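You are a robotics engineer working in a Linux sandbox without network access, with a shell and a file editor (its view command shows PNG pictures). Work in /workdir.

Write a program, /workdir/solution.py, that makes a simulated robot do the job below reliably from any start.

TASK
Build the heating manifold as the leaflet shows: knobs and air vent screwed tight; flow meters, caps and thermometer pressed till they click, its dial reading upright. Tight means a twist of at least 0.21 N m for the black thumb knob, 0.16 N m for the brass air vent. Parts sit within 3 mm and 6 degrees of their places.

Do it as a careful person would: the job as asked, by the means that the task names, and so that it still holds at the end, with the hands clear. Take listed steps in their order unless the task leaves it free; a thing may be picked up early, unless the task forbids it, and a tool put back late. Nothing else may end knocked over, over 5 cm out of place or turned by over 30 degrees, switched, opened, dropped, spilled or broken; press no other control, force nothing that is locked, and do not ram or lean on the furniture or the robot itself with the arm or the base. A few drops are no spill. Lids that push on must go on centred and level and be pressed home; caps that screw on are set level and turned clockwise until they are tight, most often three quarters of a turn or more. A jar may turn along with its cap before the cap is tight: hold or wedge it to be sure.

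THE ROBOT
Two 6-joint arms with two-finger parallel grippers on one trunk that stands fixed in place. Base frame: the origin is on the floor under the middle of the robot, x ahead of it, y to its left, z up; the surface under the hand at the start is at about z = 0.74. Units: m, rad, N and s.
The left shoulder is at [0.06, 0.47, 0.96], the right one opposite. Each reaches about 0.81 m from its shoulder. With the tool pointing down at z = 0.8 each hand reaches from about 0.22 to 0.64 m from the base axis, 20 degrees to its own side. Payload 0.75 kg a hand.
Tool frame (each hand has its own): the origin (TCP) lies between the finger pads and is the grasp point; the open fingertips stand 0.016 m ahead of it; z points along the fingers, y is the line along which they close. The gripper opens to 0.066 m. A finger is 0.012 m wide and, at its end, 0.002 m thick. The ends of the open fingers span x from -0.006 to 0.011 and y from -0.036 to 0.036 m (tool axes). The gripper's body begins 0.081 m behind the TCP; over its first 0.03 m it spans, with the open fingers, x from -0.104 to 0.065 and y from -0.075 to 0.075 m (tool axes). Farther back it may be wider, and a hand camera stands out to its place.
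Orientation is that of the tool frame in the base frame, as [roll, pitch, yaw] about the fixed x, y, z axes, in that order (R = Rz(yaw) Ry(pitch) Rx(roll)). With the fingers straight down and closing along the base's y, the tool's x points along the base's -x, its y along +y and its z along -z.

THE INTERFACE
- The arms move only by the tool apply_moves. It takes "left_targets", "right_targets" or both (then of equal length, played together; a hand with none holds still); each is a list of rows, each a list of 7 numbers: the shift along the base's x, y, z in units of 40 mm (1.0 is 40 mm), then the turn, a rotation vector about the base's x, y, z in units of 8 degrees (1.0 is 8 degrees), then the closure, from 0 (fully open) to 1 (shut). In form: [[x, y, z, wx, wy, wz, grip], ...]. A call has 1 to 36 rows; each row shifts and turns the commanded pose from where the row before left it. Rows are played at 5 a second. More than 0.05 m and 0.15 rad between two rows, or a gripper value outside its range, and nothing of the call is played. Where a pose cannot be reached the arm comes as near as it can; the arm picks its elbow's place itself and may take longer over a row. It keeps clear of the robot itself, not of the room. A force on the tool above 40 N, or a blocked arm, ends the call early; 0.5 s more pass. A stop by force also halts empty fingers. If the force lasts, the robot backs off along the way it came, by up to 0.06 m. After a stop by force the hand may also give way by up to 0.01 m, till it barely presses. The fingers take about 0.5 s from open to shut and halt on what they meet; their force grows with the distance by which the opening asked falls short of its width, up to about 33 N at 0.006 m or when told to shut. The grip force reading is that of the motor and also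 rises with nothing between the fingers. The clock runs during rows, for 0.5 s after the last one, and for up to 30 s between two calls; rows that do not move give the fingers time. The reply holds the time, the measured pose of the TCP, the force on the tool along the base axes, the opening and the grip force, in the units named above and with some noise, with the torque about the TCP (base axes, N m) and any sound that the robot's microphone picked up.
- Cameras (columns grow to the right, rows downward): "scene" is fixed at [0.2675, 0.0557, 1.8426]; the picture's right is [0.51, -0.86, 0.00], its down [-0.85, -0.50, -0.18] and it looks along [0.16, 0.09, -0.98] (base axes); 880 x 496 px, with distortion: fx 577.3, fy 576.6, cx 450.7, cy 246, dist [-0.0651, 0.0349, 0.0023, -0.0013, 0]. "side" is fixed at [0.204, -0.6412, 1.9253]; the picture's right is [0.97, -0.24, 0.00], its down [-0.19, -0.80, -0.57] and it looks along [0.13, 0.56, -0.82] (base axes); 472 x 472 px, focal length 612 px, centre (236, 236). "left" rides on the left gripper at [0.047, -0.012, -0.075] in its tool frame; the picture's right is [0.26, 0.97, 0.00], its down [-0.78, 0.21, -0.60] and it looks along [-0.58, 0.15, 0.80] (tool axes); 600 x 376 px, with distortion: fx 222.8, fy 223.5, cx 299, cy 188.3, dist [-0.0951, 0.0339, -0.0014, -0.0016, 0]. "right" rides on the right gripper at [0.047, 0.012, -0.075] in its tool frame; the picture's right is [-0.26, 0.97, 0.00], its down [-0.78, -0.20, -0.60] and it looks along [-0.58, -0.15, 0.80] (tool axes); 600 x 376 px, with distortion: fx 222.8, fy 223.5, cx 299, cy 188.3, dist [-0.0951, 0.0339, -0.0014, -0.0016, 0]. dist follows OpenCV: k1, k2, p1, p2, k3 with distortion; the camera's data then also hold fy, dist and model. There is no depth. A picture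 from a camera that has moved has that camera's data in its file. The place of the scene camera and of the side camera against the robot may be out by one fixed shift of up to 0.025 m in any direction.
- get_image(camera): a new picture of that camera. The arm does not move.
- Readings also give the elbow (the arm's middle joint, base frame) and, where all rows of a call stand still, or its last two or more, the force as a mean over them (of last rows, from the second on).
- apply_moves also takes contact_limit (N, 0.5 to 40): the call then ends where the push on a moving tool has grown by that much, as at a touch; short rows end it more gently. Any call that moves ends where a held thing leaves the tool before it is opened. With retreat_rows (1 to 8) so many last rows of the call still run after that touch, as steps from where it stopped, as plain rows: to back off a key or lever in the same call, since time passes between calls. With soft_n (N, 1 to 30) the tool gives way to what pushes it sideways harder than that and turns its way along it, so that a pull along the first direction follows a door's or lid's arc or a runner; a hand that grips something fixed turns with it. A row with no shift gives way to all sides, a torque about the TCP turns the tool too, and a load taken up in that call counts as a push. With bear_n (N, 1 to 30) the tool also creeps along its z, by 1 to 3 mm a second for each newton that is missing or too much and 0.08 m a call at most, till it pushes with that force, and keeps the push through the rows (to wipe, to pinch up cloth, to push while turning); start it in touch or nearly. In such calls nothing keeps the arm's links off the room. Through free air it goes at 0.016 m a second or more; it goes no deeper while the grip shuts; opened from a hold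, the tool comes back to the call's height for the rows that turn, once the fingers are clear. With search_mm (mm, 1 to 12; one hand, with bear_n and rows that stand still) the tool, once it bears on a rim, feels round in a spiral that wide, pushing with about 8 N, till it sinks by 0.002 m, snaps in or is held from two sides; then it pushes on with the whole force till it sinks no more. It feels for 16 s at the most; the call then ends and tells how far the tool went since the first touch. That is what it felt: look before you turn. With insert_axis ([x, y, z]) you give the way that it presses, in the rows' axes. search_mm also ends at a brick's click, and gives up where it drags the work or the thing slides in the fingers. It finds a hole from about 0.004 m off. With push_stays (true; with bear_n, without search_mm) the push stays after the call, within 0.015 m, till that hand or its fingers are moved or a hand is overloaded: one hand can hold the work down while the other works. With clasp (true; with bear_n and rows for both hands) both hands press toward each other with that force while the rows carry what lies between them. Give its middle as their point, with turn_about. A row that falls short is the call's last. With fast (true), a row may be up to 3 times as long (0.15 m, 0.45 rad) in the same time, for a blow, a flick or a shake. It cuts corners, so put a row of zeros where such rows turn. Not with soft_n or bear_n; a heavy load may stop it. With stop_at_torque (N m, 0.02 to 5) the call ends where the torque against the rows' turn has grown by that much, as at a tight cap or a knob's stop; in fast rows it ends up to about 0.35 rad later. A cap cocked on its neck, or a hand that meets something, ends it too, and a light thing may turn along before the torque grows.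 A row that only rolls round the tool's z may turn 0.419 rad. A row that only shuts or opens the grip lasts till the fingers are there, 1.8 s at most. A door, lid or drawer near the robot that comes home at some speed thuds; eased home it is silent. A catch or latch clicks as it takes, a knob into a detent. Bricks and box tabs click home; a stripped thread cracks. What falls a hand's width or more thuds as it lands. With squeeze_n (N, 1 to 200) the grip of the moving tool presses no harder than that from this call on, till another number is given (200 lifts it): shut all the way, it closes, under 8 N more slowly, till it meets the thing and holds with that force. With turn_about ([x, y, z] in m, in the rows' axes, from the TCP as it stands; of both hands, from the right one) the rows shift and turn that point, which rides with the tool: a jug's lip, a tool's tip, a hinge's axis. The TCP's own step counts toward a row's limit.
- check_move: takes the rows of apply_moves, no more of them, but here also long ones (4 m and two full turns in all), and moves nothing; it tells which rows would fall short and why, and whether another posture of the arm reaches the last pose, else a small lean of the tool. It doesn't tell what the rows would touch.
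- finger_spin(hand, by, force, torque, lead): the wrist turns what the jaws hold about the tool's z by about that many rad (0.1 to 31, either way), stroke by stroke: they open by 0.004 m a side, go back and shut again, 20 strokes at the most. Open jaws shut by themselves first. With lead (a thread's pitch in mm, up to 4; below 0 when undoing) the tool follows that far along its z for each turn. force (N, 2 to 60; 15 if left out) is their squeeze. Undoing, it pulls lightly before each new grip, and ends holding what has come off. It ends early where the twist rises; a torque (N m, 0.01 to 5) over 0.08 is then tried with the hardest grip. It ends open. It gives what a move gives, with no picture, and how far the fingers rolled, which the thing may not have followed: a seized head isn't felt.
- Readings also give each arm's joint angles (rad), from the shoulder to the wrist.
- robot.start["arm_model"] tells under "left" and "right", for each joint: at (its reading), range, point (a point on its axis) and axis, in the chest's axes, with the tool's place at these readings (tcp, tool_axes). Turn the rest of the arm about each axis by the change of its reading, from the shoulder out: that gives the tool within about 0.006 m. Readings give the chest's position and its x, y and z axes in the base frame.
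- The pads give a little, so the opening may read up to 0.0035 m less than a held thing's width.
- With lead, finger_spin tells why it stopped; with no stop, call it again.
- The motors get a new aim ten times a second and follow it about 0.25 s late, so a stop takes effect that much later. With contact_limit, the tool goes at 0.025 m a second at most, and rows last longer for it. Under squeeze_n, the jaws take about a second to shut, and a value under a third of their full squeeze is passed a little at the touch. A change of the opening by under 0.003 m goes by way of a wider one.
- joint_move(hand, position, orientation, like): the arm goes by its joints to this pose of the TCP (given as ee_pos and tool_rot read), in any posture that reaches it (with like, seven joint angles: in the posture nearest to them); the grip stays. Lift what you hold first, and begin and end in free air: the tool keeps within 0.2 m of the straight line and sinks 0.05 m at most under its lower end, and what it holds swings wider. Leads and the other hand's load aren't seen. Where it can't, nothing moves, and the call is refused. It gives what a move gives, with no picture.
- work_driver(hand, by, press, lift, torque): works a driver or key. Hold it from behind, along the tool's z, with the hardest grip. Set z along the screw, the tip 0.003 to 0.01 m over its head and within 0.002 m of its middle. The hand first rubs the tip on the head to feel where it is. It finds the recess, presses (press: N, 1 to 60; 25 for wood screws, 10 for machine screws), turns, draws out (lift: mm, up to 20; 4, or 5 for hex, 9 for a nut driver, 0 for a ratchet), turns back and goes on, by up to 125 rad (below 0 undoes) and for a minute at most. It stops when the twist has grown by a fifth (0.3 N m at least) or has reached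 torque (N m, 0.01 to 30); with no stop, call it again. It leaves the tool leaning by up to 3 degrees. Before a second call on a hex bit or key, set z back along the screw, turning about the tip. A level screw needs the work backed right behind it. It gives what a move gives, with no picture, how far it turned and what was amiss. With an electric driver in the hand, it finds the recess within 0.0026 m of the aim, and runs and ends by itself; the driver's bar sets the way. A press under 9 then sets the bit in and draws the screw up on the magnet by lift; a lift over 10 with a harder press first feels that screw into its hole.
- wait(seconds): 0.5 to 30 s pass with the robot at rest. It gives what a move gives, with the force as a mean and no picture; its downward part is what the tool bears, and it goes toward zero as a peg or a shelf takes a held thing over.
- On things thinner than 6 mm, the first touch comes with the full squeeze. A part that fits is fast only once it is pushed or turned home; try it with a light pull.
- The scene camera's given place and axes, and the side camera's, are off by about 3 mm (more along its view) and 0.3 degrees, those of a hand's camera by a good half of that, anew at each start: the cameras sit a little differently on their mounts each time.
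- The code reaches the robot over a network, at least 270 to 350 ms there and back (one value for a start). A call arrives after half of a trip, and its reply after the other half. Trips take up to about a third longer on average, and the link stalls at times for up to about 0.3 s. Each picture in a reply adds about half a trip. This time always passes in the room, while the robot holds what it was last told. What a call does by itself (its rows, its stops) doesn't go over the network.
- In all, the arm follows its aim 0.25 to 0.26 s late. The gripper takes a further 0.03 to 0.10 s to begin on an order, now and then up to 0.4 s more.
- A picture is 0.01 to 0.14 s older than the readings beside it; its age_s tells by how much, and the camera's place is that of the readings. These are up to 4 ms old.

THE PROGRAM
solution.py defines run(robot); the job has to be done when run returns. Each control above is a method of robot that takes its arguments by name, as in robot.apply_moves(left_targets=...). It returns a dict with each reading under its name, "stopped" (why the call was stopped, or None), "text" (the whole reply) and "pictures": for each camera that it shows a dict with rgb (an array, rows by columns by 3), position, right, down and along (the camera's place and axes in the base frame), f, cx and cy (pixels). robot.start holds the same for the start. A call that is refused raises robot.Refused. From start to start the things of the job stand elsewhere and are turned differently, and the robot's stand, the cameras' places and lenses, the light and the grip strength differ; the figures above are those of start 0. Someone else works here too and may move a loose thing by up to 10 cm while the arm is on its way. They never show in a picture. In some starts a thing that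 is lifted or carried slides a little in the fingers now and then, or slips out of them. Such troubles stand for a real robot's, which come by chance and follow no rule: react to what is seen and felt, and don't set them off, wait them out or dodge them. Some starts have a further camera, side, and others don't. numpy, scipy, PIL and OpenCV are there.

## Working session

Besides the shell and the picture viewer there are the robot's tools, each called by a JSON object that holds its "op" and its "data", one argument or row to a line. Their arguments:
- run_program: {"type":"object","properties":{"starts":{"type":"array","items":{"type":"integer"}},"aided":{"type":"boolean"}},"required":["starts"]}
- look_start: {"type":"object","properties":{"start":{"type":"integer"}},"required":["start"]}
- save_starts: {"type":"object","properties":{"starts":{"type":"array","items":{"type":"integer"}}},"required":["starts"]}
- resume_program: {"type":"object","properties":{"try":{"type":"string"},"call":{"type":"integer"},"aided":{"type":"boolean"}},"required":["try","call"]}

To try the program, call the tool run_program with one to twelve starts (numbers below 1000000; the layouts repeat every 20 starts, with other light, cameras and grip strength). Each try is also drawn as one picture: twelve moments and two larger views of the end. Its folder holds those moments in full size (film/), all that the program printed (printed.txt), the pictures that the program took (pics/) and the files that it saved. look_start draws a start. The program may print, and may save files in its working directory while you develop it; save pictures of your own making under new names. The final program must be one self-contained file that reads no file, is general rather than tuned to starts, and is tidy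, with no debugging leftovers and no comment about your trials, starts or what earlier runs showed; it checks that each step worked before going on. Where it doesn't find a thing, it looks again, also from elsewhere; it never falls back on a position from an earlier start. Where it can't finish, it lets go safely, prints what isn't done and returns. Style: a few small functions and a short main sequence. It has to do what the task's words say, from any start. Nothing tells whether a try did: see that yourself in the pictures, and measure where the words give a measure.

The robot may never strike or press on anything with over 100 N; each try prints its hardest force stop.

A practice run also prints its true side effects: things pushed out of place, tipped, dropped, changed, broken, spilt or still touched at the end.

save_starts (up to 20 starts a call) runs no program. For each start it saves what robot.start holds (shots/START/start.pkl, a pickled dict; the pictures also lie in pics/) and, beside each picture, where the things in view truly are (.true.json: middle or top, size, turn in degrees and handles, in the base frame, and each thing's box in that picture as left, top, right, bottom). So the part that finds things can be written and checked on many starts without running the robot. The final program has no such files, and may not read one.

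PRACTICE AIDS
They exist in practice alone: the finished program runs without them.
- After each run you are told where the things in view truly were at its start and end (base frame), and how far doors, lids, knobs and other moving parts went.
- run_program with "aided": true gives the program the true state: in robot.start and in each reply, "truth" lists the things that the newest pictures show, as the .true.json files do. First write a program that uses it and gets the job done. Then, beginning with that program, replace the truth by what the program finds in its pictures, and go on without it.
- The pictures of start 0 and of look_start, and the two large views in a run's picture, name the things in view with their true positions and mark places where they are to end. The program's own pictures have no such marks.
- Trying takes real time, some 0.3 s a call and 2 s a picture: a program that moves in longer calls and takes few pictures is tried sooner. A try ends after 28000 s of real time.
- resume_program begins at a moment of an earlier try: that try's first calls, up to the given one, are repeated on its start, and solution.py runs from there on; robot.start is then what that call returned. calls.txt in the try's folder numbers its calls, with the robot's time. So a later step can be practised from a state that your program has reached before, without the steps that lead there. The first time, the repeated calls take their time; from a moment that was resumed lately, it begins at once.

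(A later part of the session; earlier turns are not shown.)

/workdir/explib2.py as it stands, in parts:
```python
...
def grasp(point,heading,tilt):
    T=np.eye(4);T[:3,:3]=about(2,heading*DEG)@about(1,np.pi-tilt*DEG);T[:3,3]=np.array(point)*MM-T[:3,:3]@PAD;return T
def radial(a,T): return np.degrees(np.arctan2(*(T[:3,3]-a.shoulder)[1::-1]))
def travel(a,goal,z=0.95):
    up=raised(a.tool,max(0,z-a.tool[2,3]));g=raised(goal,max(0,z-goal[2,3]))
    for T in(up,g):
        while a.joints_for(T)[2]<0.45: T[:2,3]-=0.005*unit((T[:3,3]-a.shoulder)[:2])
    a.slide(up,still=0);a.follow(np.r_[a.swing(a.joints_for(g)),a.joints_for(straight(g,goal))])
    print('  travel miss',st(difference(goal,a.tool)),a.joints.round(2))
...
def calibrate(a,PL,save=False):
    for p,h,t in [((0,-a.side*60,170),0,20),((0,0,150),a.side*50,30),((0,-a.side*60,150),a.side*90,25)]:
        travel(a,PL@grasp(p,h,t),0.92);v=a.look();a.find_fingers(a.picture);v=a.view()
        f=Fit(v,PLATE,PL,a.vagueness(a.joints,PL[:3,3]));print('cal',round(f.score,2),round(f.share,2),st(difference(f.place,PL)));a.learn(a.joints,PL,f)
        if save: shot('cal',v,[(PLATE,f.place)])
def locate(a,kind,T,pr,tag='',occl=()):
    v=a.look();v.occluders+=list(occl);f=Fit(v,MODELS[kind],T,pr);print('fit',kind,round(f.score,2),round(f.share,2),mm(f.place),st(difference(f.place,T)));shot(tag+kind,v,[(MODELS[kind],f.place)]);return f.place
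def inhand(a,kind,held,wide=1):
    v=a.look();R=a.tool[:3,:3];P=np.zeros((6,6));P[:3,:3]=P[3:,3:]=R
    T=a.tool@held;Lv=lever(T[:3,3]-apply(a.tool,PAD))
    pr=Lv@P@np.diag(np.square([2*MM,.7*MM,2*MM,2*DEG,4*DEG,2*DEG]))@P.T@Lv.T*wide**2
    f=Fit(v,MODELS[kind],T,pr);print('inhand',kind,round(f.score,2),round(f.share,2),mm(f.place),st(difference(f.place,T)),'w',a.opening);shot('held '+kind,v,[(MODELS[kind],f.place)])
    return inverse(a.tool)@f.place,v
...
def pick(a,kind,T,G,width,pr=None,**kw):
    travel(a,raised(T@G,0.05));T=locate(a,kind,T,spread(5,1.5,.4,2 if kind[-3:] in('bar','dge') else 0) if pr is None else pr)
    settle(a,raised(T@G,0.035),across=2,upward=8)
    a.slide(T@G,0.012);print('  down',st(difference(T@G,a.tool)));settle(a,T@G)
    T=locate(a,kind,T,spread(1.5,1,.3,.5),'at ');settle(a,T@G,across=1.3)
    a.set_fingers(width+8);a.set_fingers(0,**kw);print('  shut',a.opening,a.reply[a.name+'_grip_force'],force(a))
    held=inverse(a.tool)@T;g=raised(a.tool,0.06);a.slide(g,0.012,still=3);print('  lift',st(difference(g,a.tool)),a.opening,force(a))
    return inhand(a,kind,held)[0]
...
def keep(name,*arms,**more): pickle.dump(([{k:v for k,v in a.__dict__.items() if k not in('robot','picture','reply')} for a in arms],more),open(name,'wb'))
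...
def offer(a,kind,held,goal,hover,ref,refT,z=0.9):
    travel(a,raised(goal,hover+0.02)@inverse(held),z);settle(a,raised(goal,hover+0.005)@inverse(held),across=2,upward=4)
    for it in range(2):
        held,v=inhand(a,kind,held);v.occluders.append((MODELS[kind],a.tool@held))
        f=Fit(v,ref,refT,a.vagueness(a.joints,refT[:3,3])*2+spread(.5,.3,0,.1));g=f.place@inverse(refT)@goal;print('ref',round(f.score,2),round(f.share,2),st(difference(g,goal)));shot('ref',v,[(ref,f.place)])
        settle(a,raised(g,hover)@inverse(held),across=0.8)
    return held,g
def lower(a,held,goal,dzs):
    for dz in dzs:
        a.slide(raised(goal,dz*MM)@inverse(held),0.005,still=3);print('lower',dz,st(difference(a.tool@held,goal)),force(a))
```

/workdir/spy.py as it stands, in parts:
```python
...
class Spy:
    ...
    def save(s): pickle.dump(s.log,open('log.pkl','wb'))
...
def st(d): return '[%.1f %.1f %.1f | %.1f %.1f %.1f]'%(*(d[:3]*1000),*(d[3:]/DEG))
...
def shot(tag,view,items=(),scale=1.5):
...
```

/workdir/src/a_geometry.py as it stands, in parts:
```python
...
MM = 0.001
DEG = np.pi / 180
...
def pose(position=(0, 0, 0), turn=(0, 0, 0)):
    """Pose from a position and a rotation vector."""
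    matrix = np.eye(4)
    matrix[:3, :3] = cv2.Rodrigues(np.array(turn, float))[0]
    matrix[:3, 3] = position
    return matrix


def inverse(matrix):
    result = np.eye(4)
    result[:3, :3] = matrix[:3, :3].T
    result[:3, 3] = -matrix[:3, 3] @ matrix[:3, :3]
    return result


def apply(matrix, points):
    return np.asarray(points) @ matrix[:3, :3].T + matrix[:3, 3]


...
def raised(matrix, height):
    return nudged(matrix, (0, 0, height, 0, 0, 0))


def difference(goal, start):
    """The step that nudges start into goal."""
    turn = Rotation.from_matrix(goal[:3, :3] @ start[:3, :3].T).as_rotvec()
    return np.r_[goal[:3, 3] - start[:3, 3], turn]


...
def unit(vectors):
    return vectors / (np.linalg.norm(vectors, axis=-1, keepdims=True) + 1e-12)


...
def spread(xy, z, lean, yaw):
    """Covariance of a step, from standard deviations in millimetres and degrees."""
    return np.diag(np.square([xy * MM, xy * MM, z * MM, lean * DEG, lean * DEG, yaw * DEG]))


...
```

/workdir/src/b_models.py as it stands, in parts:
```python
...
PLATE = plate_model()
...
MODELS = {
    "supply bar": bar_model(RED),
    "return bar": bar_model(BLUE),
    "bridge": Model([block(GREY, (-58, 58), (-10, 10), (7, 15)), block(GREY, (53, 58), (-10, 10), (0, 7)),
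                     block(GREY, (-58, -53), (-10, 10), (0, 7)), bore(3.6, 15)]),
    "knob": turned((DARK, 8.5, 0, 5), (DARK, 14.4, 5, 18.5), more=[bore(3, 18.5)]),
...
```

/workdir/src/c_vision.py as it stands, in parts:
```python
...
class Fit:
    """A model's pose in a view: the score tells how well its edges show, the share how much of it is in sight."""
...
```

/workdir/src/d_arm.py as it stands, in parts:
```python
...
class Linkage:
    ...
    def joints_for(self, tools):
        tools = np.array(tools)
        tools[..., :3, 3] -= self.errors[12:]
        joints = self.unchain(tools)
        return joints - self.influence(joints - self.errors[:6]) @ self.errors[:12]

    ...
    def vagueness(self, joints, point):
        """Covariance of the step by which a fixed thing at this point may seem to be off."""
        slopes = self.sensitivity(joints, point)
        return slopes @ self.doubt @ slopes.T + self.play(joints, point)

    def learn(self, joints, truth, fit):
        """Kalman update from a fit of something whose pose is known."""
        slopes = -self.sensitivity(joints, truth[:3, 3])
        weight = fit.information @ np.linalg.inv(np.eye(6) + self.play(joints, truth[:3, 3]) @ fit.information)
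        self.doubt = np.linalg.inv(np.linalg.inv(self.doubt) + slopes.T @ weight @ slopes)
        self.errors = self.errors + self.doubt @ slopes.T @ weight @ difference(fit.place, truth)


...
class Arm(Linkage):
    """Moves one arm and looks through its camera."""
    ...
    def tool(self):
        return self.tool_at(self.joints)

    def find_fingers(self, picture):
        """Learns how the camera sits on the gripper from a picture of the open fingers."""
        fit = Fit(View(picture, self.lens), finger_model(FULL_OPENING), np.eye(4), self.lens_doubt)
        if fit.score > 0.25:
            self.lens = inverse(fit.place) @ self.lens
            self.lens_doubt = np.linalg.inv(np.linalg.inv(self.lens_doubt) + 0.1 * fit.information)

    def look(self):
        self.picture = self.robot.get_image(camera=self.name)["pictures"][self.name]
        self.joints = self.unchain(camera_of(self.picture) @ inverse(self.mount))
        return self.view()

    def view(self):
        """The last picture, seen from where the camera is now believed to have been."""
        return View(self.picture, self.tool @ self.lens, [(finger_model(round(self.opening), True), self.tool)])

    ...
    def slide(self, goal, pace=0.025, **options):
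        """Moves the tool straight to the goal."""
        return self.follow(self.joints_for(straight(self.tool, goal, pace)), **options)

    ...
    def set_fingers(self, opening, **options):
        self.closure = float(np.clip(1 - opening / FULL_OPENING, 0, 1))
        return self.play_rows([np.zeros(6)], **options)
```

```bash
cd /workdir && cat mk.sh spy.py explib2.py exp.py core.py
```

```text
#!/bin/sh
cd /workdir; cat src/[a-g]_*.py spy.py explib2.py exp.py > solution.py


import pickle,time,os
class Spy:
    def __init__(s,robot): s._r=robot;s.start=robot.start;s.Refused=robot.Refused;s.log=[('start',{},robot.start)];s.n=0;s.verbose=True
    def __getattr__(s,name):
        f=getattr(s._r,name)
        def call(**kw):
            r=f(**kw);s.n+=1;s.log.append((name,kw,r))
            if name!='get_image':
                extra=[l for l in r['text'].split('\n') if not l.startswith(('left_','right_','clock','chest','left joints','right joints'))]
                if extra or r['stopped']: print('      [%d t=%.0f] %s'%(s.n,r['clock'],name),r['stopped'],'|',' | '.join(extra))
            return r
        return call
    def save(s): pickle.dump(s.log,open('log.pkl','wb'))
def mm(T): 
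    z=T[:3,2];return '(%.1f %.1f %.1f | lean %.1f %.1f yaw %.1f)'%(*(T[:3,3]*1000),z[0]/DEG,z[1]/DEG,yaw_of(T)/DEG)
def st(d): return '[%.1f %.1f %.1f | %.1f %.1f %.1f]'%(*(d[:3]*1000),*(d[3:]/DEG))
SHOT=[0]
def shot(tag,view,items=(),scale=1.5):
    im=cv2.resize((255*(view.rgb/255.)**0.8).astype(np.uint8),None,fx=scale,fy=scale,interpolation=cv2.INTER_CUBIC)
    for m,T in items:
        o=Outline(view,m,T,1500)
        for p,r in zip(o.pixels,o.rim):
            q=((p+0.5)*scale-0.5).round().astype(int); im[q[1]:q[1]+1,q[0]:q[0]+2]=(0,255,0) if r else (255,0,255)
    SHOT[0]+=1;cv2.putText(im,'%d %s'%(SHOT[0],tag),(5,18),0,0.55,(0,255,0),1)
    cv2.imwrite('s%03d.jpg'%SHOT[0],im[...,::-1],[1,92])

PAD=np.array([3.5,0,8])*MM
def grasp(point,heading,tilt):
    T=np.eye(4);T[:3,:3]=about(2,heading*DEG)@about(1,np.pi-tilt*DEG);T[:3,3]=np.array(point)*MM-T[:3,:3]@PAD;return T
def radial(a,T): return np.degrees(np.arctan2(*(T[:3,3]-a.shoulder)[1::-1]))
def travel(a,goal,z=0.95):
    up=raised(a.tool,max(0,z-a.tool[2,3]));g=raised(goal,max(0,z-goal[2,3]))
    for T in(up,g):
        while a.joints_for(T)[2]<0.45: T[:2,3]-=0.005*unit((T[:3,3]-a.shoulder)[:2])
    a.slide(up,still=0);a.follow(np.r_[a.swing(a.joints_for(g)),a.joints_for(straight(g,goal))])
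    print('  travel miss',st(difference(goal,a.tool)),a.joints.round(2))
def settle(a,goal,**k):
    n=a.robot.n;ok=a.settle(goal,**k);print('  settle',ok,a.robot.n-n,st(difference(goal,a.tool)))
def calibrate(a,PL,save=False):
    for p,h,t in [((0,-a.side*60,170),0,20),((0,0,150),a.side*50,30),((0,-a.side*60,150),a.side*90,25)]:
        travel(a,PL@grasp(p,h,t),0.92);v=a.look();a.find_fingers(a.picture);v=a.view()
        f=Fit(v,PLATE,PL,a.vagueness(a.joints,PL[:3,3]));print('cal',round(f.score,2),round(f.share,2),st(difference(f.place,PL)));a.learn(a.joints,PL,f)
        if save: shot('cal',v,[(PLATE,f.place)])
def locate(a,kind,T,pr,tag='',occl=()):
    v=a.look();v.occluders+=list(occl);f=Fit(v,MODELS[kind],T,pr);print('fit',kind,round(f.score,2),round(f.share,2),mm(f.place),st(difference(f.place,T)));shot(tag+kind,v,[(MODELS[kind],f.place)]);return f.place
def inhand(a,kind,held,wide=1):
    v=a.look();R=a.tool[:3,:3];P=np.zeros((6,6));P[:3,:3]=P[3:,3:]=R
    T=a.tool@held;Lv=lever(T[:3,3]-apply(a.tool,PAD))
    pr=Lv@P@np.diag(np.square([2*MM,.7*MM,2*MM,2*DEG,4*DEG,2*DEG]))@P.T@Lv.T*wide**2
    f=Fit(v,MODELS[kind],T,pr);print('inhand',kind,round(f.score,2),round(f.share,2),mm(f.place),st(difference(f.place,T)),'w',a.opening);shot('held '+kind,v,[(MODELS[kind],f.place)])
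    return inverse(a.tool)@f.place,v
def force(a): return np.round(a.reply.get(a.name+'_mean force',a.reply[a.name+'_ft_force']),1),a.reply[a.name+'_moment']
def pick(a,kind,T,G,width,pr=None,**kw):
    travel(a,raised(T@G,0.05));T=locate(a,kind,T,spread(5,1.5,.4,2 if kind[-3:] in('bar','dge') else 0) if pr is None else pr)
    settle(a,raised(T@G,0.035),across=2,upward=8)
    a.slide(T@G,0.012);print('  down',st(difference(T@G,a.tool)));settle(a,T@G)
    T=locate(a,kind,T,spread(1.5,1,.3,.5),'at ');settle(a,T@G,across=1.3)
    a.set_fingers(width+8);a.set_fingers(0,**kw);print('  shut',a.opening,a.reply[a.name+'_grip_force'],force(a))
    held=inverse(a.tool)@T;g=raised(a.tool,0.06);a.slide(g,0.012,still=3);print('  lift',st(difference(g,a.tool)),a.opening,force(a))
    return inhand(a,kind,held)[0]
def truth_of(a,name):
    for t in a.reply.get('truth',[]):
        if name in t['name']: print('   truth',t)
def keep(name,*arms,**more): pickle.dump(([{k:v for k,v in a.__dict__.items() if k not in('robot','picture','reply')} for a in arms],more),open(name,'wb'))
def revive(robot,path):
    ds,more=pickle.load(open(path,'rb'));out=[]
    for d in ds:
        a=Arm.__new__(Arm);a.__dict__.update(d);a.robot=robot;a.note(robot.start);out.append(a)
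    return (*out,more)
def offer(a,kind,held,goal,hover,ref,refT,z=0.9):
    travel(a,raised(goal,hover+0.02)@inverse(held),z);settle(a,raised(goal,hover+0.005)@inverse(held),across=2,upward=4)
    for it in range(2):
        held,v=inhand(a,kind,held);v.occluders.append((MODELS[kind],a.tool@held))
        f=Fit(v,ref,refT,a.vagueness(a.joints,refT[:3,3])*2+spread(.5,.3,0,.1));g=f.place@inverse(refT)@goal;print('ref',round(f.score,2),round(f.share,2),st(difference(g,goal)));shot('ref',v,[(ref,f.place)])
        settle(a,raised(g,hover)@inverse(held),across=0.8)
    return held,g
def lower(a,held,goal,dzs):
    for dz in dzs:
        a.slide(raised(goal,dz*MM)@inverse(held),0.005,still=3);print('lower',dz,st(difference(a.tool@held,goal)),force(a))
def run(robot):
    robot=Spy(robot)
    try:
        L=Arm(robot,'left');R=Arm(robot,'right');PL=pose((0.527,0.10,0.74))
        travel(R,grasp((300,-400,1000),20,0),1.0)
        calibrate(L,PL)
        for kind,T,x,G in(('supply bar',pose((0.3815,0.113,0.74),(0,0,-2*DEG)),37,grasp((-7.5,0,17),-90,25)),('return bar',pose((0.2975,0.049,0.74),(0,0,4*DEG)),-37,grasp((-7.5,0,17),-90,10))):
            held=pick(L,kind,T,G,45)
            held,goal=offer(L,kind,held,PL@pose((x*MM,0,24*MM)),0.02,PLATE,PL)
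            lower(L,held,goal,(8,-3))
            L.set_fingers(56);L.slide(raised(L.tool,0.05),0.012);L.set_fingers(66)
        travel(L,grasp((300,450,1000),-20,0),1.0)
        calibrate(R,PL)
        kind='bridge';T=pose((.5,-.119,.74),(0,0,8*DEG))
        held=pick(R,kind,T,grasp((0,0,11),0,30),20)
        held,goal=offer(R,kind,held,PL@pose((0,-.122,.047)),0.026,PLATE,PL)
        lower(R,held,goal,(17,10,3,-3))
        R.set_fingers(36);R.slide(raised(R.tool,0.05),0.012);R.set_fingers(66);locate(R,kind,goal,spread(2,2,1,1),'end ')
        kind='knob';T=pose((.644,-.203,.74));h=radial(R,T)
        held=pick(R,kind,T,grasp((0,0,12),h,28),29)
        g=PL@pose((0,-.122,.062));g=g@pose(turn=(0,0,(radial(R,g)-h+20)*DEG))
        held,goal=offer(R,kind,held,g,0.019,PLATE,PL)
        keep('k.pkl',L,R,held=held,goal=goal);print('CALL',robot.n)
        lower(R,held,goal,(14,10,6,2))
        inhand(R,kind,held)
        print(os.getcwd(),os.path.exists('/workdir/NOTES.md'))
    finally: robot.save()
import glob
exec(''.join(open(f).read() for f in sorted(glob.glob('/workdir/src/[a-g]_*.py'))))
from dev import camR,save,start,truth,Rot,pickle
def campose(p,R=None,T=None):
    M=np.eye(4);M[:3,:3]=camR(p) if R is None else R;M[:3,3]=p['position'] if T is None else T;return M
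def draw(view,items,scale=2,crop=None,gamma=0.8,dot=2):
    im=cv2.resize((255*(view.rgb/255.)**gamma).astype(np.uint8),None,fx=scale,fy=scale,interpolation=cv2.INTER_CUBIC)
    for k,(m,T) in enumerate(items):
        o=Outline(view,m,T,3000)
        for p,r in zip(o.pixels,o.rim):
            q=((p+0.5)*scale-0.5).round().astype(int); im[q[1]:q[1]+dot,q[0]:q[0]+dot]=(0,255,0) if r else (255,0,255)
    if crop is not None: im=im[max(0,int(crop[1]*scale)):int(crop[3]*scale),max(0,int(crop[0]*scale)):int(crop[2]*scale)]
    return np.ascontiguousarray(im[...,::-1])
def shape_fit(make,par,obs,free=None,rounds=(2,2,1.5,1.2,1,0.8,0.8,0.7),sig=1.0):
    """obs: list of [view,place,prior,guess]; joint fit of shape parameters and poses"""
    par=dict(par);keys=free or list(par);p0=dict(par)
    for reach in rounds:
        m=make(par);D=[]
        for k in keys:
            m2=make({**par,k:par[k]+1e-3}); D.append((m2.points-m.points)/1e-3 if m2.points.shape==m.points.shape else 0*m.points)
        D=np.stack(D,-1);n=len(keys);H=np.eye(n)/sig**2*0.1;g=-0.1*np.array([par[k]-p0[k] for k in keys])/sig**2;back=[]
        for ob in obs:
            v,T,pr,G=ob;o=Outline(v,m,T,800)
            if len(o.index)<12: back.append(None);continue
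            off,w=o.offsets(v,reach);A=np.einsum('ni,nij->nj',o.normals,o.motion);B=np.einsum('nj,njk->nk',A[:,:3]@T[:3,:3],D[o.index]);w=w*min(1,o.stride/8)/0.25
            S=np.linalg.inv(pr+1e-14*np.eye(6));Haa=(A.T*w)@A+S;Hab=(A.T*w)@B;ga=(A.T*w)@off-S@difference(T,G);K=np.linalg.inv(Haa)
            H+=(B.T*w)@B-Hab.T@K@Hab;g+=(B.T*w)@off-Hab.T@K@ga;back.append((K,Hab,ga))
        dx=np.linalg.solve(H,g)
        for k,d in zip(keys,dx): par[k]+=d
        for ob,b in zip(obs,back):
            if b: ob[1]=nudged(ob[1],b[0]@(b[2]-b[1]@dx))
    sd=np.sqrt(np.diag(np.linalg.inv(H)))
    print(', '.join('%s=%.2f(%.2f)'%(k,par[k],s) for k,s in zip(keys,sd)))
    return par
CAM={'left':(( 0.047,-0.012,-0.075)),'right':(0.047,0.012,-0.075)}
def toolpose(r,h):
    M=np.eye(4);M[:3,:3]=Rot.from_euler('xyz',r[h+'_tool_rot']).as_matrix();M[:3,3]=r[h+'_ee_pos'];return M
def group_fit(make,par,groups,free=None,rounds=(3,2,2,1.5,1.2,1,0.8,0.8),sig=1.0):
    """groups: [[(view,arg),...],place,prior,guess]"""
    par=dict(par);keys=free or list(par);p0=dict(par)
    for reach in rounds:
        cache={};n=len(keys);H=np.eye(n)/sig**2*0.1;g=-0.1*np.array([par[k]-p0[k] for k in keys])/sig**2;back=[]
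        for ob in groups:
            vs,T,pr,G=ob;S=np.linalg.inv(pr+1e-14*np.eye(6));Haa=S.copy();Hab=np.zeros((6,n));ga=-S@difference(T,G)
            for v,arg in vs:
                if arg not in cache:
                    m=make(par,arg);D=[]
                    for k in keys:
                        m2=make({**par,k:par[k]+1e-3},arg); D.append((m2.points-m.points)/1e-3 if m2.points.shape==m.points.shape else 0*m.points)
                    cache[arg]=m,np.stack(D,-1)
                m,D=cache[arg];o=Outline(v,m,T,800)
                if len(o.index)<12: continue
                off,w=o.offsets(v,reach);A=np.einsum('ni,nij->nj',o.normals,o.motion);B=np.einsum('nj,njk->nk',A[:,:3]@T[:3,:3],D[o.index]);w=w*min(1,o.stride/8)/0.25
                Haa+=(A.T*w)@A;Hab+=(A.T*w)@B;ga+=(A.T*w)@off;H+=(B.T*w)@B;g+=(B.T*w)@off
            K=np.linalg.inv(Haa);H-=Hab.T@K@Hab;g-=Hab.T@K@ga;back.append((K,Hab,ga))
        dx=np.linalg.solve(H,g)
        for k,d in zip(keys,dx): par[k]+=d
        for ob,b in zip(groups,back): ob[1]=nudged(ob[1],b[0]@(b[2]-b[1]@dx))
    sd=np.sqrt(np.diag(np.linalg.inv(H)))
    print(', '.join('%s=%.2f(%.2f)'%(k,par[k],s) for k,s in zip(keys,sd)))
    return par
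MOUNT={h:np.array([[s*0.256,-0.7758,-0.5767,0.0473],[0.9667,s*0.2054,s*0.1527,-s*0.0124],[0,-0.5966,0.8025,-0.0755],[0,0,0,1]]) for h,s in(('left',1),('right',-1))}
```

View /workdir/start0/pics/000_scene.png

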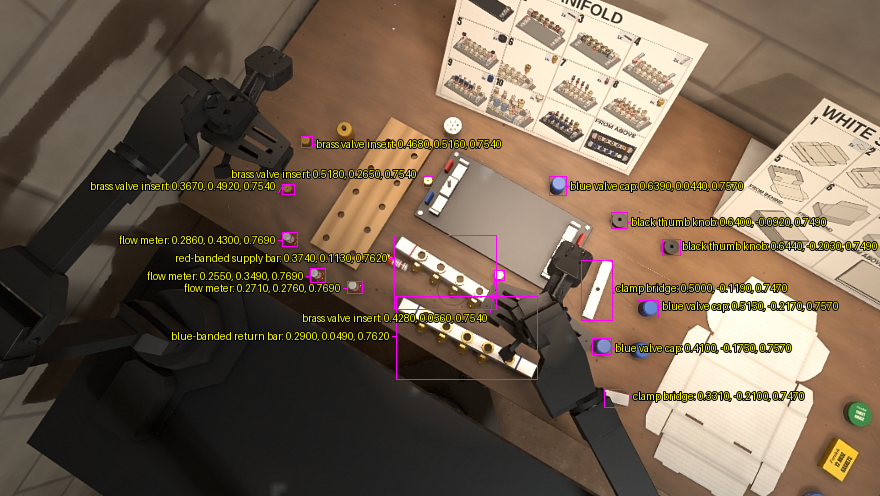

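```bash
cd /workdir && cat dev.py mont.py && ls runs runs/009_start0 shots/0 shots/0/pics v | head -150
```

```text
import numpy as np, cv2, pickle, json
from scipy.spatial.transform import Rotation as Rot
def start(s): return pickle.load(open(f'/workdir/shots/{s}/start.pkl','rb'))
def truth(s,c='scene'): return json.load(open(f'/workdir/shots/{s}/pics/000_{c}.true.json'))['things']
def camR(p):
    R=np.array([p['right'],p['down'],p['along']],float).T
    u,_,v=np.linalg.svd(R); return u@v
def proj(p,P,R=None,t=None):
    R=camR(p) if R is None else R; t=np.array(p['position']) if t is None else t
    c=(np.asarray(P,float)-t)@R
    x,y=c[...,0]/c[...,2],c[...,1]/c[...,2]
    k1,k2,p1,p2,k3=p.get('dist',[0]*5)
    r2=x*x+y*y; k=1+k1*r2+k2*r2*r2
    return np.stack([p['cx']+p['f']*(x*k+2*p1*x*y+p2*(r2+2*x*x)),p['cy']+p.get('fy',p['f'])*(y*k+p1*(r2+2*y*y)+2*p2*x*y)],-1)
def rays(p,uv):
    K=np.array([[p['f'],0,p['cx']],[0,p.get('fy',p['f']),p['cy']],[0,0,1.]])
    q=cv2.undistortPointsIter(np.asarray(uv,float).reshape(-1,1,2),K,np.array(p.get('dist',[0]*5),float),None,None,(3,50,1e-9)).reshape(-1,2)
    return np.c_[q,np.ones(len(q))]
def back(p,uv,z,R=None,t=None):
    R=camR(p) if R is None else R; t=np.array(p['position']) if t is None else t
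    d=rays(p,uv)@R.T
    return t+d*((z-t[2])/d[:,2])[:,None]
def ortho(p,z,x0,x1,y0,y1,res,R=None,t=None):
    xs=np.arange(x1,x0,-res); ys=np.arange(y1,y0,-res)
    X,Y=np.meshgrid(xs,ys,indexing='ij')
    uv=proj(p,np.stack([X,Y,np.full_like(X,z)],-1),R,t).astype(np.float32)
    return cv2.remap(p['rgb'],uv[...,0],uv[...,1],cv2.INTER_CUBIC)
def save(f,rgb): cv2.imwrite(f,np.ascontiguousarray(rgb[...,::-1]))
def calib(s,c='scene'):
    from scipy.optimize import least_squares
    p=start(s)['pictures'][c]; T=truth(s,c)
    T=[t for t in T if 'box' in t and max(t['size'])<0.06 and not t['tilt']]
    P=np.array([t['centre'] for t in T]); uv=np.array([[(t['box'][0]+t['box'][2])/2,(t['box'][1]+t['box'][3])/2] for t in T])
    r=least_squares(lambda x:(proj(p,P,t=p['position']+x)-uv).ravel(),np.zeros(3))
    return r.x,np.abs(r.fun).max()
import sys,cv2,numpy as np
def mont(files,out,cols=2,scale=1.5,flip=False,crop=None):
    ims=[]
    for f in files:
        im=cv2.imread(f) if isinstance(f,str) else f
        if crop: im=im[crop[1]:crop[3],crop[0]:crop[2]]
        if flip: im=im[::-1,::-1]
        im=cv2.resize(np.ascontiguousarray(im),None,fx=scale,fy=scale,interpolation=cv2.INTER_CUBIC)
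        if isinstance(f,str): cv2.putText(im,f.split('/')[-1][:-4],(5,18),0,0.55,(0,255,0),1)
        ims.append(im)
    H=max(i.shape[0] for i in ims);W=max(i.shape[1] for i in ims)
    rows=(len(ims)+cols-1)//cols
    o=np.zeros((rows*H,cols*W,3),np.uint8)
    for k,i in enumerate(ims): o[k//cols*H:k//cols*H+i.shape[0],k%cols*W:k%cols*W+i.shape[1]]=i
    cv2.imwrite(out,o)
if __name__=='__main__':
    import argparse
    p=argparse.ArgumentParser();p.add_argument('f',nargs='+');p.add_argument('-o',default='v/a.png');p.add_argument('-c',type=int,default=2);p.add_argument('-s',type=float,default=1.5);p.add_argument('--flip',action='store_true');p.add_argument('--crop',type=int,nargs=4)
    a=p.parse_args();mont(a.f,a.o,a.c,a.s,a.flip,a.crop)
runs:
002_start0
003_start12
004_start0
004_start2
005_start20
006_start0
006_start1
007_start0
008_start0
009_start0

runs/009_start0:
calls.txt
film
film.png
k.pkl
log.pkl
pics
printed.txt
s001.jpg
s002.jpg
s003.jpg
s004.jpg
s005.jpg
s006.jpg
s007.jpg
s008.jpg
s009.jpg
s010.jpg
s011.jpg
s012.jpg
s013.jpg
s014.jpg
s015.jpg
s016.jpg
s017.jpg
s018.jpg
s019.jpg
s020.jpg
s021.jpg
s022.jpg
s023.jpg
s024.jpg
s025.jpg
s026.jpg
s027.jpg
s028.jpg
s029.jpg
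s030.jpg
solution.py

shots/0:
pics
start.pkl

shots/0/pics:
000_left.json
000_left.png
000_left.true.json
000_right.json
000_right.png
000_right.true.json
000_scene.json
000_scene.png
000_scene.true.json
000_side.json
000_side.png
000_side.true.json

v:
a.png
b.png
c.png
scenes0.png
scenes12.png
scenes16.png
scenes4.png
scenes8.png
```

```bash
cd /workdir && python3 - <<'E'
import re
s=open('spy.py').read()
s=s.replace("'right joints'))]","'right joints')) and 'so far' not in l]")
open('spy.py','w').write(s)
s=open('explib2.py').read()
a=s.index('def calibrate');b=s.index('def locate')
s=s[:a]+'''def calibrate(a,PL,save=False):
    aim=apply(PL,(0,-a.side*0.03,0));h0=radial(a,pose(aim))
    for dh,z,t,d in [(0,160,15,130),(35,130,5,140),(-35,130,25,150)]:
        h=h0+dh;G=grasp((aim[0]*1000-d*np.cos(h*DEG),aim[1]*1000-d*np.sin(h*DEG),740+z),h,t)
        while a.joints_for(G)[2]<0.7: G[:2,3]-=0.005*unit((G[:3,3]-a.shoulder)[:2])
        travel(a,G,0.90);v=a.look();a.find_fingers(a.picture);v=a.view()
        f=Fit(v,PLATE,PL,a.vagueness(a.joints,PL[:3,3]));print('cal',round(f.score,2),round(f.share,2),st(difference(f.place,PL)))
        if f.score>0.4: a.learn(a.joints,PL,f)
        if save: shot('cal',v,[(PLATE,f.place)])
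'''+s[b:]
s=s.replace("    held=inverse(a.tool)@T;g=raised","    assert abs(a.opening-width)<5,'empty'\n    held=inverse(a.tool)@T;g=raised")
s=s.replace("def offer(a,kind,held,goal,hover,ref,refT,z=0.9):","def offer(a,kind,held,goal,hover,ref,refT,z=0.9,occl=()):").replace("v.occluders.append((MODELS[kind],a.tool@held))","v.occluders+=[(MODELS[kind],a.tool@held),*occl]")
open('explib2.py','w').write(s)
E
cat > exp.py <<'E'
def run(robot):
    robot=Spy(robot)
    try:
        L=Arm(robot,'left');R=Arm(robot,'right');PL=pose((0.527,0.10,0.74))
        calibrate(R,PL,True)
        travel(R,grasp((300,-400,1000),20,0),0.95)
        calibrate(L,PL,True);on=[]
        for kind,T,x,G in(('supply bar',pose((0.3815,0.113,0.74),(0,0,-2*DEG)),37,grasp((-7.5,0,17),-90,25)),('return bar',pose((0.2975,0.049,0.74),(0,0,4*DEG)),-37,grasp((-7.5,0,17),-90,10))):
            held=pick(L,kind,T,G,45)
            held,goal=offer(L,kind,held,PL@pose((x*MM,0,24*MM)),0.02,PLATE,PL,occl=on)
            lower(L,held,goal,(8,-3));on.append((MODELS[kind],PL@pose((x*MM,0,24*MM))))
            L.set_fingers(56);L.slide(raised(L.tool,0.05),0.012);L.set_fingers(66)
        travel(L,grasp((300,450,1000),-20,0),1.0)
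        keep('k0.pkl',L,R);print('CALL',robot.n)
        kind='bridge';T=pose((.5,-.119,.74),(0,0,8*DEG))
        held=pick(R,kind,T,grasp((0,0,11),0,32),20)
        held,goal=offer(R,kind,held,PL@pose((0,-.122,.047)),0.026,PLATE,PL,occl=on)
        keep('k1.pkl',L,R,held=held,goal=goal);print('CALL',robot.n)
        lower(R,held,goal,(17,10,3,-3))
        R.set_fingers(36);R.slide(raised(R.tool,0.05),0.012);R.set_fingers(66);locate(R,kind,goal,spread(2,2,1,1),'end ');on.append((MODELS[kind],PL@pose((0,-.122,.047))))
        kind='knob';T=pose((.644,-.203,.74));h=radial(R,T)
        held=pick(R,kind,T,grasp((0,0,12),h,28),29)
        g=PL@pose((0,-.122,.062));g=g@pose(turn=(0,0,(radial(R,g)-h+20)*DEG))
        held,goal=offer(R,kind,held,g,0.019,PLATE,PL,occl=on)
        keep('k2.pkl',L,R,held=held,goal=goal);print('CALL',robot.n)
        lower(R,held,goal,(14,10,6,2))
        inhand(R,kind,held)
    finally: robot.save()
E
./mk.sh
```

```text
(no output)
```

{"op": "run_program", "data": {
  "starts": [0,20,40]
}}

```text
start 0: the program ran to its end; ended at 266 s after 162 calls; force stops 0; side effects: mf knob0 is still touched; mf bridge1 is still touched; picture: runs/010_start0/film.png
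truly, at the start (base frame, m): red-banded supply bar middle [0.374, 0.113, 0.762], turned -92.0 degrees; blue-banded return bar middle [0.29, 0.049, 0.762], turned -86.0 degrees; clamp bridge middle [0.331, -0.21, 0.747], turned 17.0 degrees; clamp bridge middle [0.5, -0.119, 0.747], turned 98.0 degrees; brass valve insert middle [0.367, 0.492, 0.754], turned -83.0 degrees; brass valve insert middle [0.518, 0.265, 0.754], turned -8.0 degrees; brass valve insert middle [0.428, 0.056, 0.754], turned -10.0 degrees; brass valve insert middle [0.468, 0.516, 0.754], turned -95.0 degrees; black thumb knob middle [0.644, -0.203, 0.749], turned 107.0 degrees; black thumb knob middle [0.64, -0.092, 0.749], turned -36.0 degrees; flow meter middle [0.255, 0.349, 0.769], turned 24.0 degrees; blue valve cap middle [0.515, -0.217, 0.757], turned -168.0 degrees; flow meter middle [0.271, 0.276, 0.769], turned 14.0 degrees; blue valve cap middle [0.639, 0.044, 0.757], turned -170.0 degrees; flow meter middle [0.286, 0.43, 0.769], turned -91.0 degrees; blue valve cap middle [0.41, -0.175, 0.757], turned -148.0 degrees
truly, at the end (base frame, m): red-banded supply bar middle [0.548, 0.1, 0.783], turned -90.0 degrees; blue-banded return bar middle [0.482, 0.1, 0.786], turned -90.0 degrees; clamp bridge middle [0.331, -0.21, 0.747], turned 17.0 degrees; clamp bridge middle [0.526, -0.021, 0.802], turned 90.0 degrees; brass valve insert middle [0.367, 0.492, 0.754], turned -83.0 degrees; brass valve insert middle [0.518, 0.265, 0.754], turned -8.0 degrees; brass valve insert middle [0.428, 0.056, 0.754], turned -10.0 degrees; brass valve insert middle [0.468, 0.516, 0.754], turned -95.0 degrees; black thumb knob middle [0.527, -0.022, 0.82], turned 146.0 degrees; black thumb knob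 middle [0.64, -0.092, 0.749], turned -36.0 degrees; flow meter middle [0.255, 0.349, 0.769], turned 24.0 degrees; blue valve cap middle [0.515, -0.217, 0.757], turned -168.0 degrees; flow meter middle [0.271, 0.276, 0.769], turned 14.0 degrees; blue valve cap middle [0.639, 0.044, 0.757], turned -170.0 degrees; flow meter middle [0.286, 0.43, 0.769], turned -91.0 degrees; blue valve cap middle [0.41, -0.175, 0.757], turned -148.0 degrees
6 -0.5 yaw -0.4) [-0.4 0.2 0.3 | 0.7 0.4 -0.3] w 18.8
ref 0.0 0.0 [0.0 0.0 0.0 | 0.0 0.0 0.0]
  settle False 5 [0.3 -1.4 -1.1 | -0.2 -0.0 -0.1]
inhand bridge 0.66 0.83 (526.9 -20.8 814.6 | lean -0.2 0.2 yaw 0.3) [0.3 -0.1 -0.2 | -0.4 -0.1 0.2] w 18.8
ref 0.0 0.0 [0.0 0.0 0.0 | 0.0 0.0 0.0]
  settle False 5 [-0.0 0.3 1.7 | -0.2 0.1 -0.0]
CALL 119
lower 17 [0.5 -0.1 22.1 | 0.2 -0.2 0.1] (array([-3.6, -3.8,  4.5]), [-0.16, 0.19, -0.11])
lower 10 [-1.1 1.5 13.1 | -0.1 -0.3 0.1] (array([-6.2, -6.7,  5.5]), [-0.16, 0.08, -0.11])
lower 3 [0.3 2.0 9.2 | 0.1 -0.3 0.3] (array([-8.9, -7.2, 12.1]), [-0.32, -0.03, -0.14])
lower -3 [0.8 3.5 8.3 | 0.3 -0.9 0.5] (array([-14. , -11.2,  21.2]), [-0.04, -0.17, 0.17])
fit bridge 0.66 0.74 (526.2 -19.5 795.4 | lean -3.5 0.3 yaw -0.5) [-0.8 2.5 8.4 | -0.3 -3.5 -0.5]
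  travel miss [4.7 1.8 -6.2 | -1.4 -1.1 0.2] [ 0.39  0.86  1.1   0.11  0.71 -0.05]
fit knob 0.83 1.0 (642.7 -202.1 739.2 | lean -0.1 0.0 yaw 0.0) [-1.3 0.9 -0.8 | -0.0 -0.1 0.0]
  settle True 1 [1.9 0.5 3.8 | 0.3 -0.5 -0.4]
  down [-1.0 -0.5 -3.5 | 0.0 0.6 -0.0]
  settle True 1 [-0.1 0.6 -0.7 | -0.2 0.0 0.4]
fit knob 0.81 1.0 (643.0 -200.9 738.7 | lean -0.1 0.1 yaw 0.0) [0.3 1.2 -0.5 | -0.1 0.0 0.0]
  settle True 3 [-0.9 0.8 0.8 | -0.0 -0.0 -0.1]
  shut 28.7 33.0 (array([11.4,  4.7, -1.2]), [0.01, 0.24, -0.04])
  lift [-1.6 0.3 0.9 | 0.0 0.1 0.2] 28.7 (array([ 3.1,  0.9, -6.3]), [0.16, -0.18, -0.04])
inhand knob 0.69 1.0 (645.8 -202.5 798.2 | lean 0.0 0.8 yaw 0.1) [1.0 -1.4 -0.2 | -0.7 0.3 0.3] w 28.7
  travel miss [4.3 -5.4 -1.7 | -1.0 -0.9 -0.9] [ 0.68  0.86  0.96  0.36  0.9  -0.57]
  settle True 4 [-0.0 -0.3 -0.4 | 0.1 -0.1 -0.3]
inhand knob 0.7 1.0 (526.2 -22.3 826.9 | lean 0.1 0.4 yaw 40.1) [-0.2 -0.3 0.2 | -0.3 0.2 0.5] w 28.7
ref 0.68 0.32 [-1.5 1.1 -0.9 | 0.0 0.1 0.2]
  settle True 3 [-0.0 -0.1 0.8 | -0.1 0.1 -0.1]
inhand knob 0.63 1.0 (525.0 -21.0 819.5 | lean -0.7 -0.2 yaw 40.2) [0.0 -0.1 0.0 | 0.0 -0.7 0.6] w 28.7
ref 0.7 0.31 [-1.4 1.3 -0.8 | 0.1 0.2 0.2]
  settle False 5 [-0.8 -0.1 -1.4 | -0.2 0.2 0.2]
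CALL 157
lower 14 [-1.5 0.8 14.8 | 0.0 -0.1 0.4] (array([0.7, 0.3, 3.3]), [-0.05, 0.25, 0.07])
lower 10 [-0.2 -0.3 9.8 | 0.1 0.2 0.2] (array([-7.6, -5.4,  2.6]), [-0.13, 0.12, 0.08])
lower 6 [0.7 0.7 9.6 | 0.0 -0.3 -0.3] (array([ 0.4, -0.6,  8.6]), [-0.15, 0.24, 0.0])
lower 2 [1.0 1.4 9.1 | 0.9 -0.4 0.1] (array([-0. , -0.4, 13.8]), [-0.33, 0.12, 0.08])
inhand knob 0.63 1.0 (526.0 -19.9 810.8 | lean 0.4 -0.1 yaw 40.1) [-0.2 -0.4 0.2 | -0.9 0.5 0.6] w 28.7

start 20: the program ran to its end; ended at 261 s after 158 calls; force stops 2, the hardest at 40 N; side effects: mf knob0 is still touched; mf bridge1 is still touched; picture: runs/010_start20/film.png
truly, at the start (base frame, m): red-banded supply bar middle [0.374, 0.113, 0.762], turned -92.0 degrees; blue-banded return bar middle [0.29, 0.049, 0.762], turned -86.0 degrees; clamp bridge middle [0.331, -0.21, 0.747], turned 17.0 degrees; clamp bridge middle [0.5, -0.119, 0.747], turned 98.0 degrees; brass valve insert middle [0.367, 0.492, 0.754], turned -83.0 degrees; brass valve insert middle [0.518, 0.265, 0.754], turned -8.0 degrees; brass valve insert middle [0.428, 0.056, 0.754], turned -10.0 degrees; brass valve insert middle [0.468, 0.516, 0.754], turned -95.0 degrees; black thumb knob middle [0.644, -0.203, 0.749], turned 107.0 degrees; black thumb knob middle [0.64, -0.092, 0.749], turned -36.0 degrees; flow meter middle [0.255, 0.349, 0.769], turned 24.0 degrees; blue valve cap middle [0.515, -0.217, 0.757], turned -168.0 degrees; flow meter middle [0.271, 0.276, 0.769], turned 14.0 degrees; blue valve cap middle [0.639, 0.044, 0.757], turned -170.0 degrees; flow meter middle [0.286, 0.43, 0.769], turned -91.0 degrees; blue valve cap middle [0.41, -0.175, 0.757], turned -148.0 degrees
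truly, at the end (base frame, m): red-banded supply bar middle [0.556, 0.057, 0.788], turned -90.0 degrees; blue-banded return bar middle [0.482, 0.1, 0.786], turned -90.0 degrees; clamp bridge middle [0.331, -0.21, 0.747], turned 17.0 degrees; clamp bridge middle [0.526, -0.021, 0.813], turned 99.0 degrees; brass valve insert middle [0.367, 0.492, 0.754], turned -83.0 degrees; brass valve insert middle [0.518, 0.265, 0.754], turned -8.0 degrees; brass valve insert middle [0.428, 0.056, 0.754], turned -10.0 degrees; brass valve insert middle [0.468, 0.516, 0.754], turned -95.0 degrees; black thumb knob middle [0.53, -0.021, 0.833], turned 146.0 degrees; black thumb knob middle [0.64, -0.092, 0.749], turned -36.0 degrees; flow meter middle [0.255, 0.349, 0.769], turned 24.0 degrees; blue valve cap middle [0.515, -0.217, 0.757], turned -168.0 degrees; flow meter middle [0.271, 0.276, 0.769], turned 14.0 degrees; blue valve cap middle [0.639, 0.044, 0.757], turned -170.0 degrees; flow meter middle [0.286, 0.43, 0.769], turned -91.0 degrees; blue valve cap middle [0.41, -0.175, 0.757], turned -148.0 degrees
N (the readings are from after the stop); the commanded pose is now the measured one | stopped in row 6 (right hand): the force on the tool passed its limit at 40 N (the readings are from after the stop); the commanded pose is now the measured one
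fit bridge 0.23 0.93 (523.7 -25.8 789.5 | lean -1.6 0.5 yaw -3.3) [-3.3 -3.8 2.5 | -0.5 -1.6 -3.3]
  travel miss [7.2 -1.2 -3.4 | -1.2 -1.3 -0.4] [ 0.4   0.87  1.1   0.11  0.7  -0.06]
fit knob 0.78 1.0 (642.8 -201.0 738.9 | lean -0.1 0.0 yaw 0.0) [-1.2 2.0 -1.1 | -0.0 -0.1 0.0]
  settle True 2 [-1.5 1.1 -0.9 | -0.0 0.1 0.1]
  down [0.9 0.1 -0.1 | -0.1 -0.2 0.3]
  settle True 0 [0.9 0.1 -0.1 | -0.1 -0.2 0.3]
fit knob 0.75 1.0 (643.4 -200.1 738.7 | lean -0.1 0.1 yaw -0.0) [0.6 0.9 -0.2 | -0.1 0.0 -0.0]
  settle True 1 [0.4 -0.3 -0.6 | 0.2 0.4 -0.4]
  shut 28.799999999999997 24.0 (array([-4. , -1.6,  2.3]), [-0.13, 0.16, 0.06])
  lift [-4.6 -0.9 -1.3 | -0.1 -0.0 0.4] 28.799999999999997 (array([ 4.4,  1.9, -6.1]), [0.16, -0.2, -0.02])
inhand knob 0.75 1.0 (647.2 -198.7 800.7 | lean 0.8 0.5 yaw 0.2) [-0.4 0.6 0.9 | -0.5 0.8 0.5] w 28.799999999999997
  travel miss [1.5 -1.9 -1.6 | -0.4 -0.8 -0.2] [ 0.68  0.85  0.98  0.34  0.87 -0.56]
  settle True 2 [0.4 1.5 1.4 | 0.2 -0.1 -0.1]
inhand knob 0.66 1.0 (526.3 -24.1 824.0 | lean -0.3 0.1 yaw 39.4) [-0.1 -0.1 0.1 | 0.0 -0.5 0.1] w 28.799999999999997
ref 0.42 0.28 [-1.7 1.8 -1.0 | 0.2 0.3 0.1]
  settle False 5 [-2.6 0.5 -4.0 | -0.1 0.5 0.2]
inhand knob 0.68 1.0 (528.0 -21.3 823.6 | lean -0.1 -0.3 yaw 39.3) [-0.1 -0.0 0.1 | 0.1 0.1 0.1] w 28.799999999999997
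ref 0.4 0.29 [-1.5 1.6 -0.6 | 0.1 0.2 0.1]
  settle False 5 [-2.1 0.2 -3.5 | -0.3 0.3 0.1]
CALL 153
lower 14 [2.3 0.4 22.0 | 0.7 -0.4 -0.2] (array([ 4.5, -1.2, 29.8]), [-0.61, -0.32, -0.04])
lower 10 [2.3 0.5 22.0 | 0.5 -0.5 -0.1] (array([-11.2, -14.1,  33.7]), [-0.32, -0.53, -0.19])
      [156 t=258] apply_moves stopped in row 3 (right hand): the force on the tool passed its limit at 40 N (the readings are from after the stop); the commanded pose is now the measured one | stopped in row 3 (right hand): the force on the tool passed its limit at 40 N (the readings are from after the stop); the commanded pose is now the measured one
lower 6 [2.7 0.7 22.5 | 0.6 -0.5 -0.1] (array([1.3, 0.9, 3.3]), [-0.09, -0.21, -0.05])
lower 2 [4.0 2.2 22.6 | 1.1 -1.3 -0.0] (array([-6.3, -5.9, 12.3]), [-0.18, -0.09, -0.02])
inhand knob 0.68 1.0 (529.5 -18.6 823.4 | lean -1.1 -1.0 yaw 39.7) [-0.0 -0.1 0.1 | -0.2 -0.0 0.4] w 28.799999999999997

start 40: the program ran to its end; ended at 247 s after 161 calls; force stops 1, the hardest at 40 N; side effects: mf knob0 is still touched; mf bridge1 is still touched; picture: runs/010_start40/film.png
truly, at the start (base frame, m): red-banded supply bar middle [0.374, 0.113, 0.762], turned -92.0 degrees; blue-banded return bar middle [0.29, 0.049, 0.762], turned -86.0 degrees; clamp bridge middle [0.331, -0.21, 0.747], turned 17.0 degrees; clamp bridge middle [0.5, -0.119, 0.747], turned 98.0 degrees; brass valve insert middle [0.367, 0.492, 0.754], turned -83.0 degrees; brass valve insert middle [0.518, 0.265, 0.754], turned -8.0 degrees; brass valve insert middle [0.428, 0.056, 0.754], turned -10.0 degrees; brass valve insert middle [0.468, 0.516, 0.754], turned -95.0 degrees; black thumb knob middle [0.644, -0.203, 0.749], turned 107.0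 degrees; black thumb knob middle [0.64, -0.092, 0.749], turned -36.0 degrees; flow meter middle [0.255, 0.349, 0.769], turned 24.0 degrees; blue valve cap middle [0.515, -0.217, 0.757], turned -168.0 degrees; flow meter middle [0.271, 0.276, 0.769], turned 14.0 degrees; blue valve cap middle [0.639, 0.044, 0.757], turned -170.0 degrees; flow meter middle [0.286, 0.43, 0.769], turned -91.0 degrees; blue valve cap middle [0.41, -0.175, 0.757], turned -148.0 degrees
truly, at the end (base frame, m): red-banded supply bar middle [0.548, 0.1, 0.784], turned -90.0 degrees; blue-banded return bar middle [0.286, 0.053, 0.762], turned -87.0 degrees; clamp bridge middle [0.331, -0.21, 0.747], turned 17.0 degrees; clamp bridge middle [0.527, -0.021, 0.801], turned 90.0 degrees; brass valve insert middle [0.367, 0.492, 0.754], turned -83.0 degrees; brass valve insert middle [0.518, 0.265, 0.754], turned -8.0 degrees; brass valve insert middle [0.428, 0.056, 0.754], turned -10.0 degrees; brass valve insert middle [0.468, 0.516, 0.754], turned -95.0 degrees; black thumb knob middle [0.528, -0.018, 0.822], turned 152.0 degrees; black thumb knob middle [0.64, -0.092, 0.749], turned -36.0 degrees; flow meter middle [0.255, 0.349, 0.769], turned 24.0 degrees; blue valve cap middle [0.515, -0.217, 0.757], turned -168.0 degrees; flow meter middle [0.271, 0.276, 0.769], turned 14.0 degrees; blue valve cap middle [0.639, 0.044, 0.757], turned -170.0 degrees; flow meter middle [0.286, 0.43, 0.769], turned -91.0 degrees; blue valve cap middle [0.41, -0.175, 0.757], turned -148.0 degrees
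99999999999998
ref 0.0 0.0 [0.0 0.0 0.0 | 0.0 0.0 0.0]
  settle True 3 [-0.2 -0.3 1.1 | -0.0 0.0 -0.1]
inhand bridge 0.65 0.8 (527.4 -21.8 811.7 | lean -0.2 0.4 yaw 0.2) [0.1 -0.2 -0.1 | -0.4 -0.1 -0.0] w 18.599999999999998
ref 0.0 0.0 [0.0 0.0 0.0 | 0.0 0.0 0.0]
  settle True 0 [-0.3 -0.3 1.3 | 0.4 0.2 -0.2]
CALL 119
lower 17 [-0.2 1.1 21.0 | 0.3 -0.3 -0.1] (array([-1.2,  0.2,  5.2]), [-0.19, 0.18, -0.11])
lower 10 [-0.0 0.7 13.3 | -0.1 -0.5 0.2] (array([-3.3, -1.9,  7.3]), [-0.21, 0.0, -0.14])
lower 3 [-0.3 2.0 6.4 | 0.1 -0.1 0.2] (array([-7.8, -6.8,  8.4]), [-0.3, -0.13, -0.05])
lower -3 [0.3 2.4 5.9 | 0.2 -0.6 0.1] (array([-14.2, -12.6,  18.4]), [0.14, -0.02, 0.08])
fit bridge 0.57 0.71 (524.9 -20.7 794.0 | lean -3.1 0.2 yaw -1.2) [-2.1 1.3 7.0 | -0.2 -3.1 -1.2]
  travel miss [4.7 2.3 -4.1 | -0.9 -0.9 -0.2] [ 0.39  0.88  1.08  0.11  0.71 -0.05]
fit knob 0.79 1.0 (641.6 -203.6 739.0 | lean -0.1 0.0 yaw 0.0) [-2.4 -0.6 -1.0 | -0.0 -0.1 0.0]
  settle True 3 [0.9 -0.7 1.7 | -0.0 -0.2 -0.2]
  down [-1.4 -0.5 -6.2 | -0.1 0.9 -0.1]
  settle True 2 [0.9 0.4 1.5 | -0.2 -0.4 0.1]
fit knob 0.77 1.0 (642.0 -202.4 738.8 | lean -0.1 0.1 yaw -0.0) [0.5 1.2 -0.3 | -0.1 0.0 -0.0]
  settle True 1 [0.1 -0.4 0.9 | -0.0 0.3 -0.1]
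  shut 28.6 31.8 (array([-7.2, -3.6,  3.2]), [-0.01, 0.19, -0.04])
  lift [-2.8 -2.0 1.2 | -0.4 0.1 -0.1] 28.6 (array([ 6.5,  3. , -5.8]), [0.17, -0.17, -0.02])
inhand knob 0.71 1.0 (644.7 -200.1 798.1 | lean 0.5 -0.1 yaw 0.3) [-0.7 -0.1 0.3 | -0.3 0.7 0.2] w 28.6
  travel miss [1.6 -2.3 -3.2 | -0.7 -0.7 -0.6] [ 0.68  0.86  0.96  0.34  0.88 -0.56]
  settle True 2 [-0.5 1.3 2.6 | -0.0 -0.1 0.3]
inhand knob 0.69 1.0 (527.8 -22.9 823.9 | lean 0.0 0.5 yaw 39.2) [-0.2 -0.3 0.2 | -0.5 -0.1 0.3] w 28.6
ref 0.6 0.31 [-0.4 0.8 -0.3 | 0.2 0.3 0.2]
  settle True 3 [0.4 -0.2 1.5 | -0.1 -0.1 0.2]
inhand knob 0.62 1.0 (527.1 -20.1 819.5 | lean 0.1 -0.2 yaw 39.4) [0.1 -0.0 -0.0 | -0.0 -0.4 0.2] w 28.6
ref 0.62 0.3 [-0.8 1.1 -0.4 | 0.1 0.1 0.1]
  settle False 5 [-1.4 1.4 -0.8 | -0.1 0.1 0.1]
CALL 156
lower 14 [-0.8 -0.1 13.9 | -0.1 0.3 0.3] (array([-7.1, -5.7,  2.4]), [-0.17, 0.12, 0.09])
lower 10 [0.7 0.6 14.2 | 0.1 -0.1 0.2] (array([-4. , -4. ,  6.7]), [-0.15, 0.3, 0.07])
lower 6 [1.7 3.9 12.2 | 0.7 -0.8 -0.5] (array([-3.8, -3.7, 10.9]), [-0.31, 0.24, 0.08])
lower 2 [1.4 4.4 10.7 | 1.2 -1.0 0.1] (array([ 2.5,  2.9, 14. ]), [-0.28, 0.17, 0.11])
inhand knob 0.23 0.91 (529.0 -13.8 816.1 | lean -1.7 1.7 yaw 39.5) [0.7 2.2 3.8 | -3.0 -0.9 -0.1] w 28.299999999999997
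```

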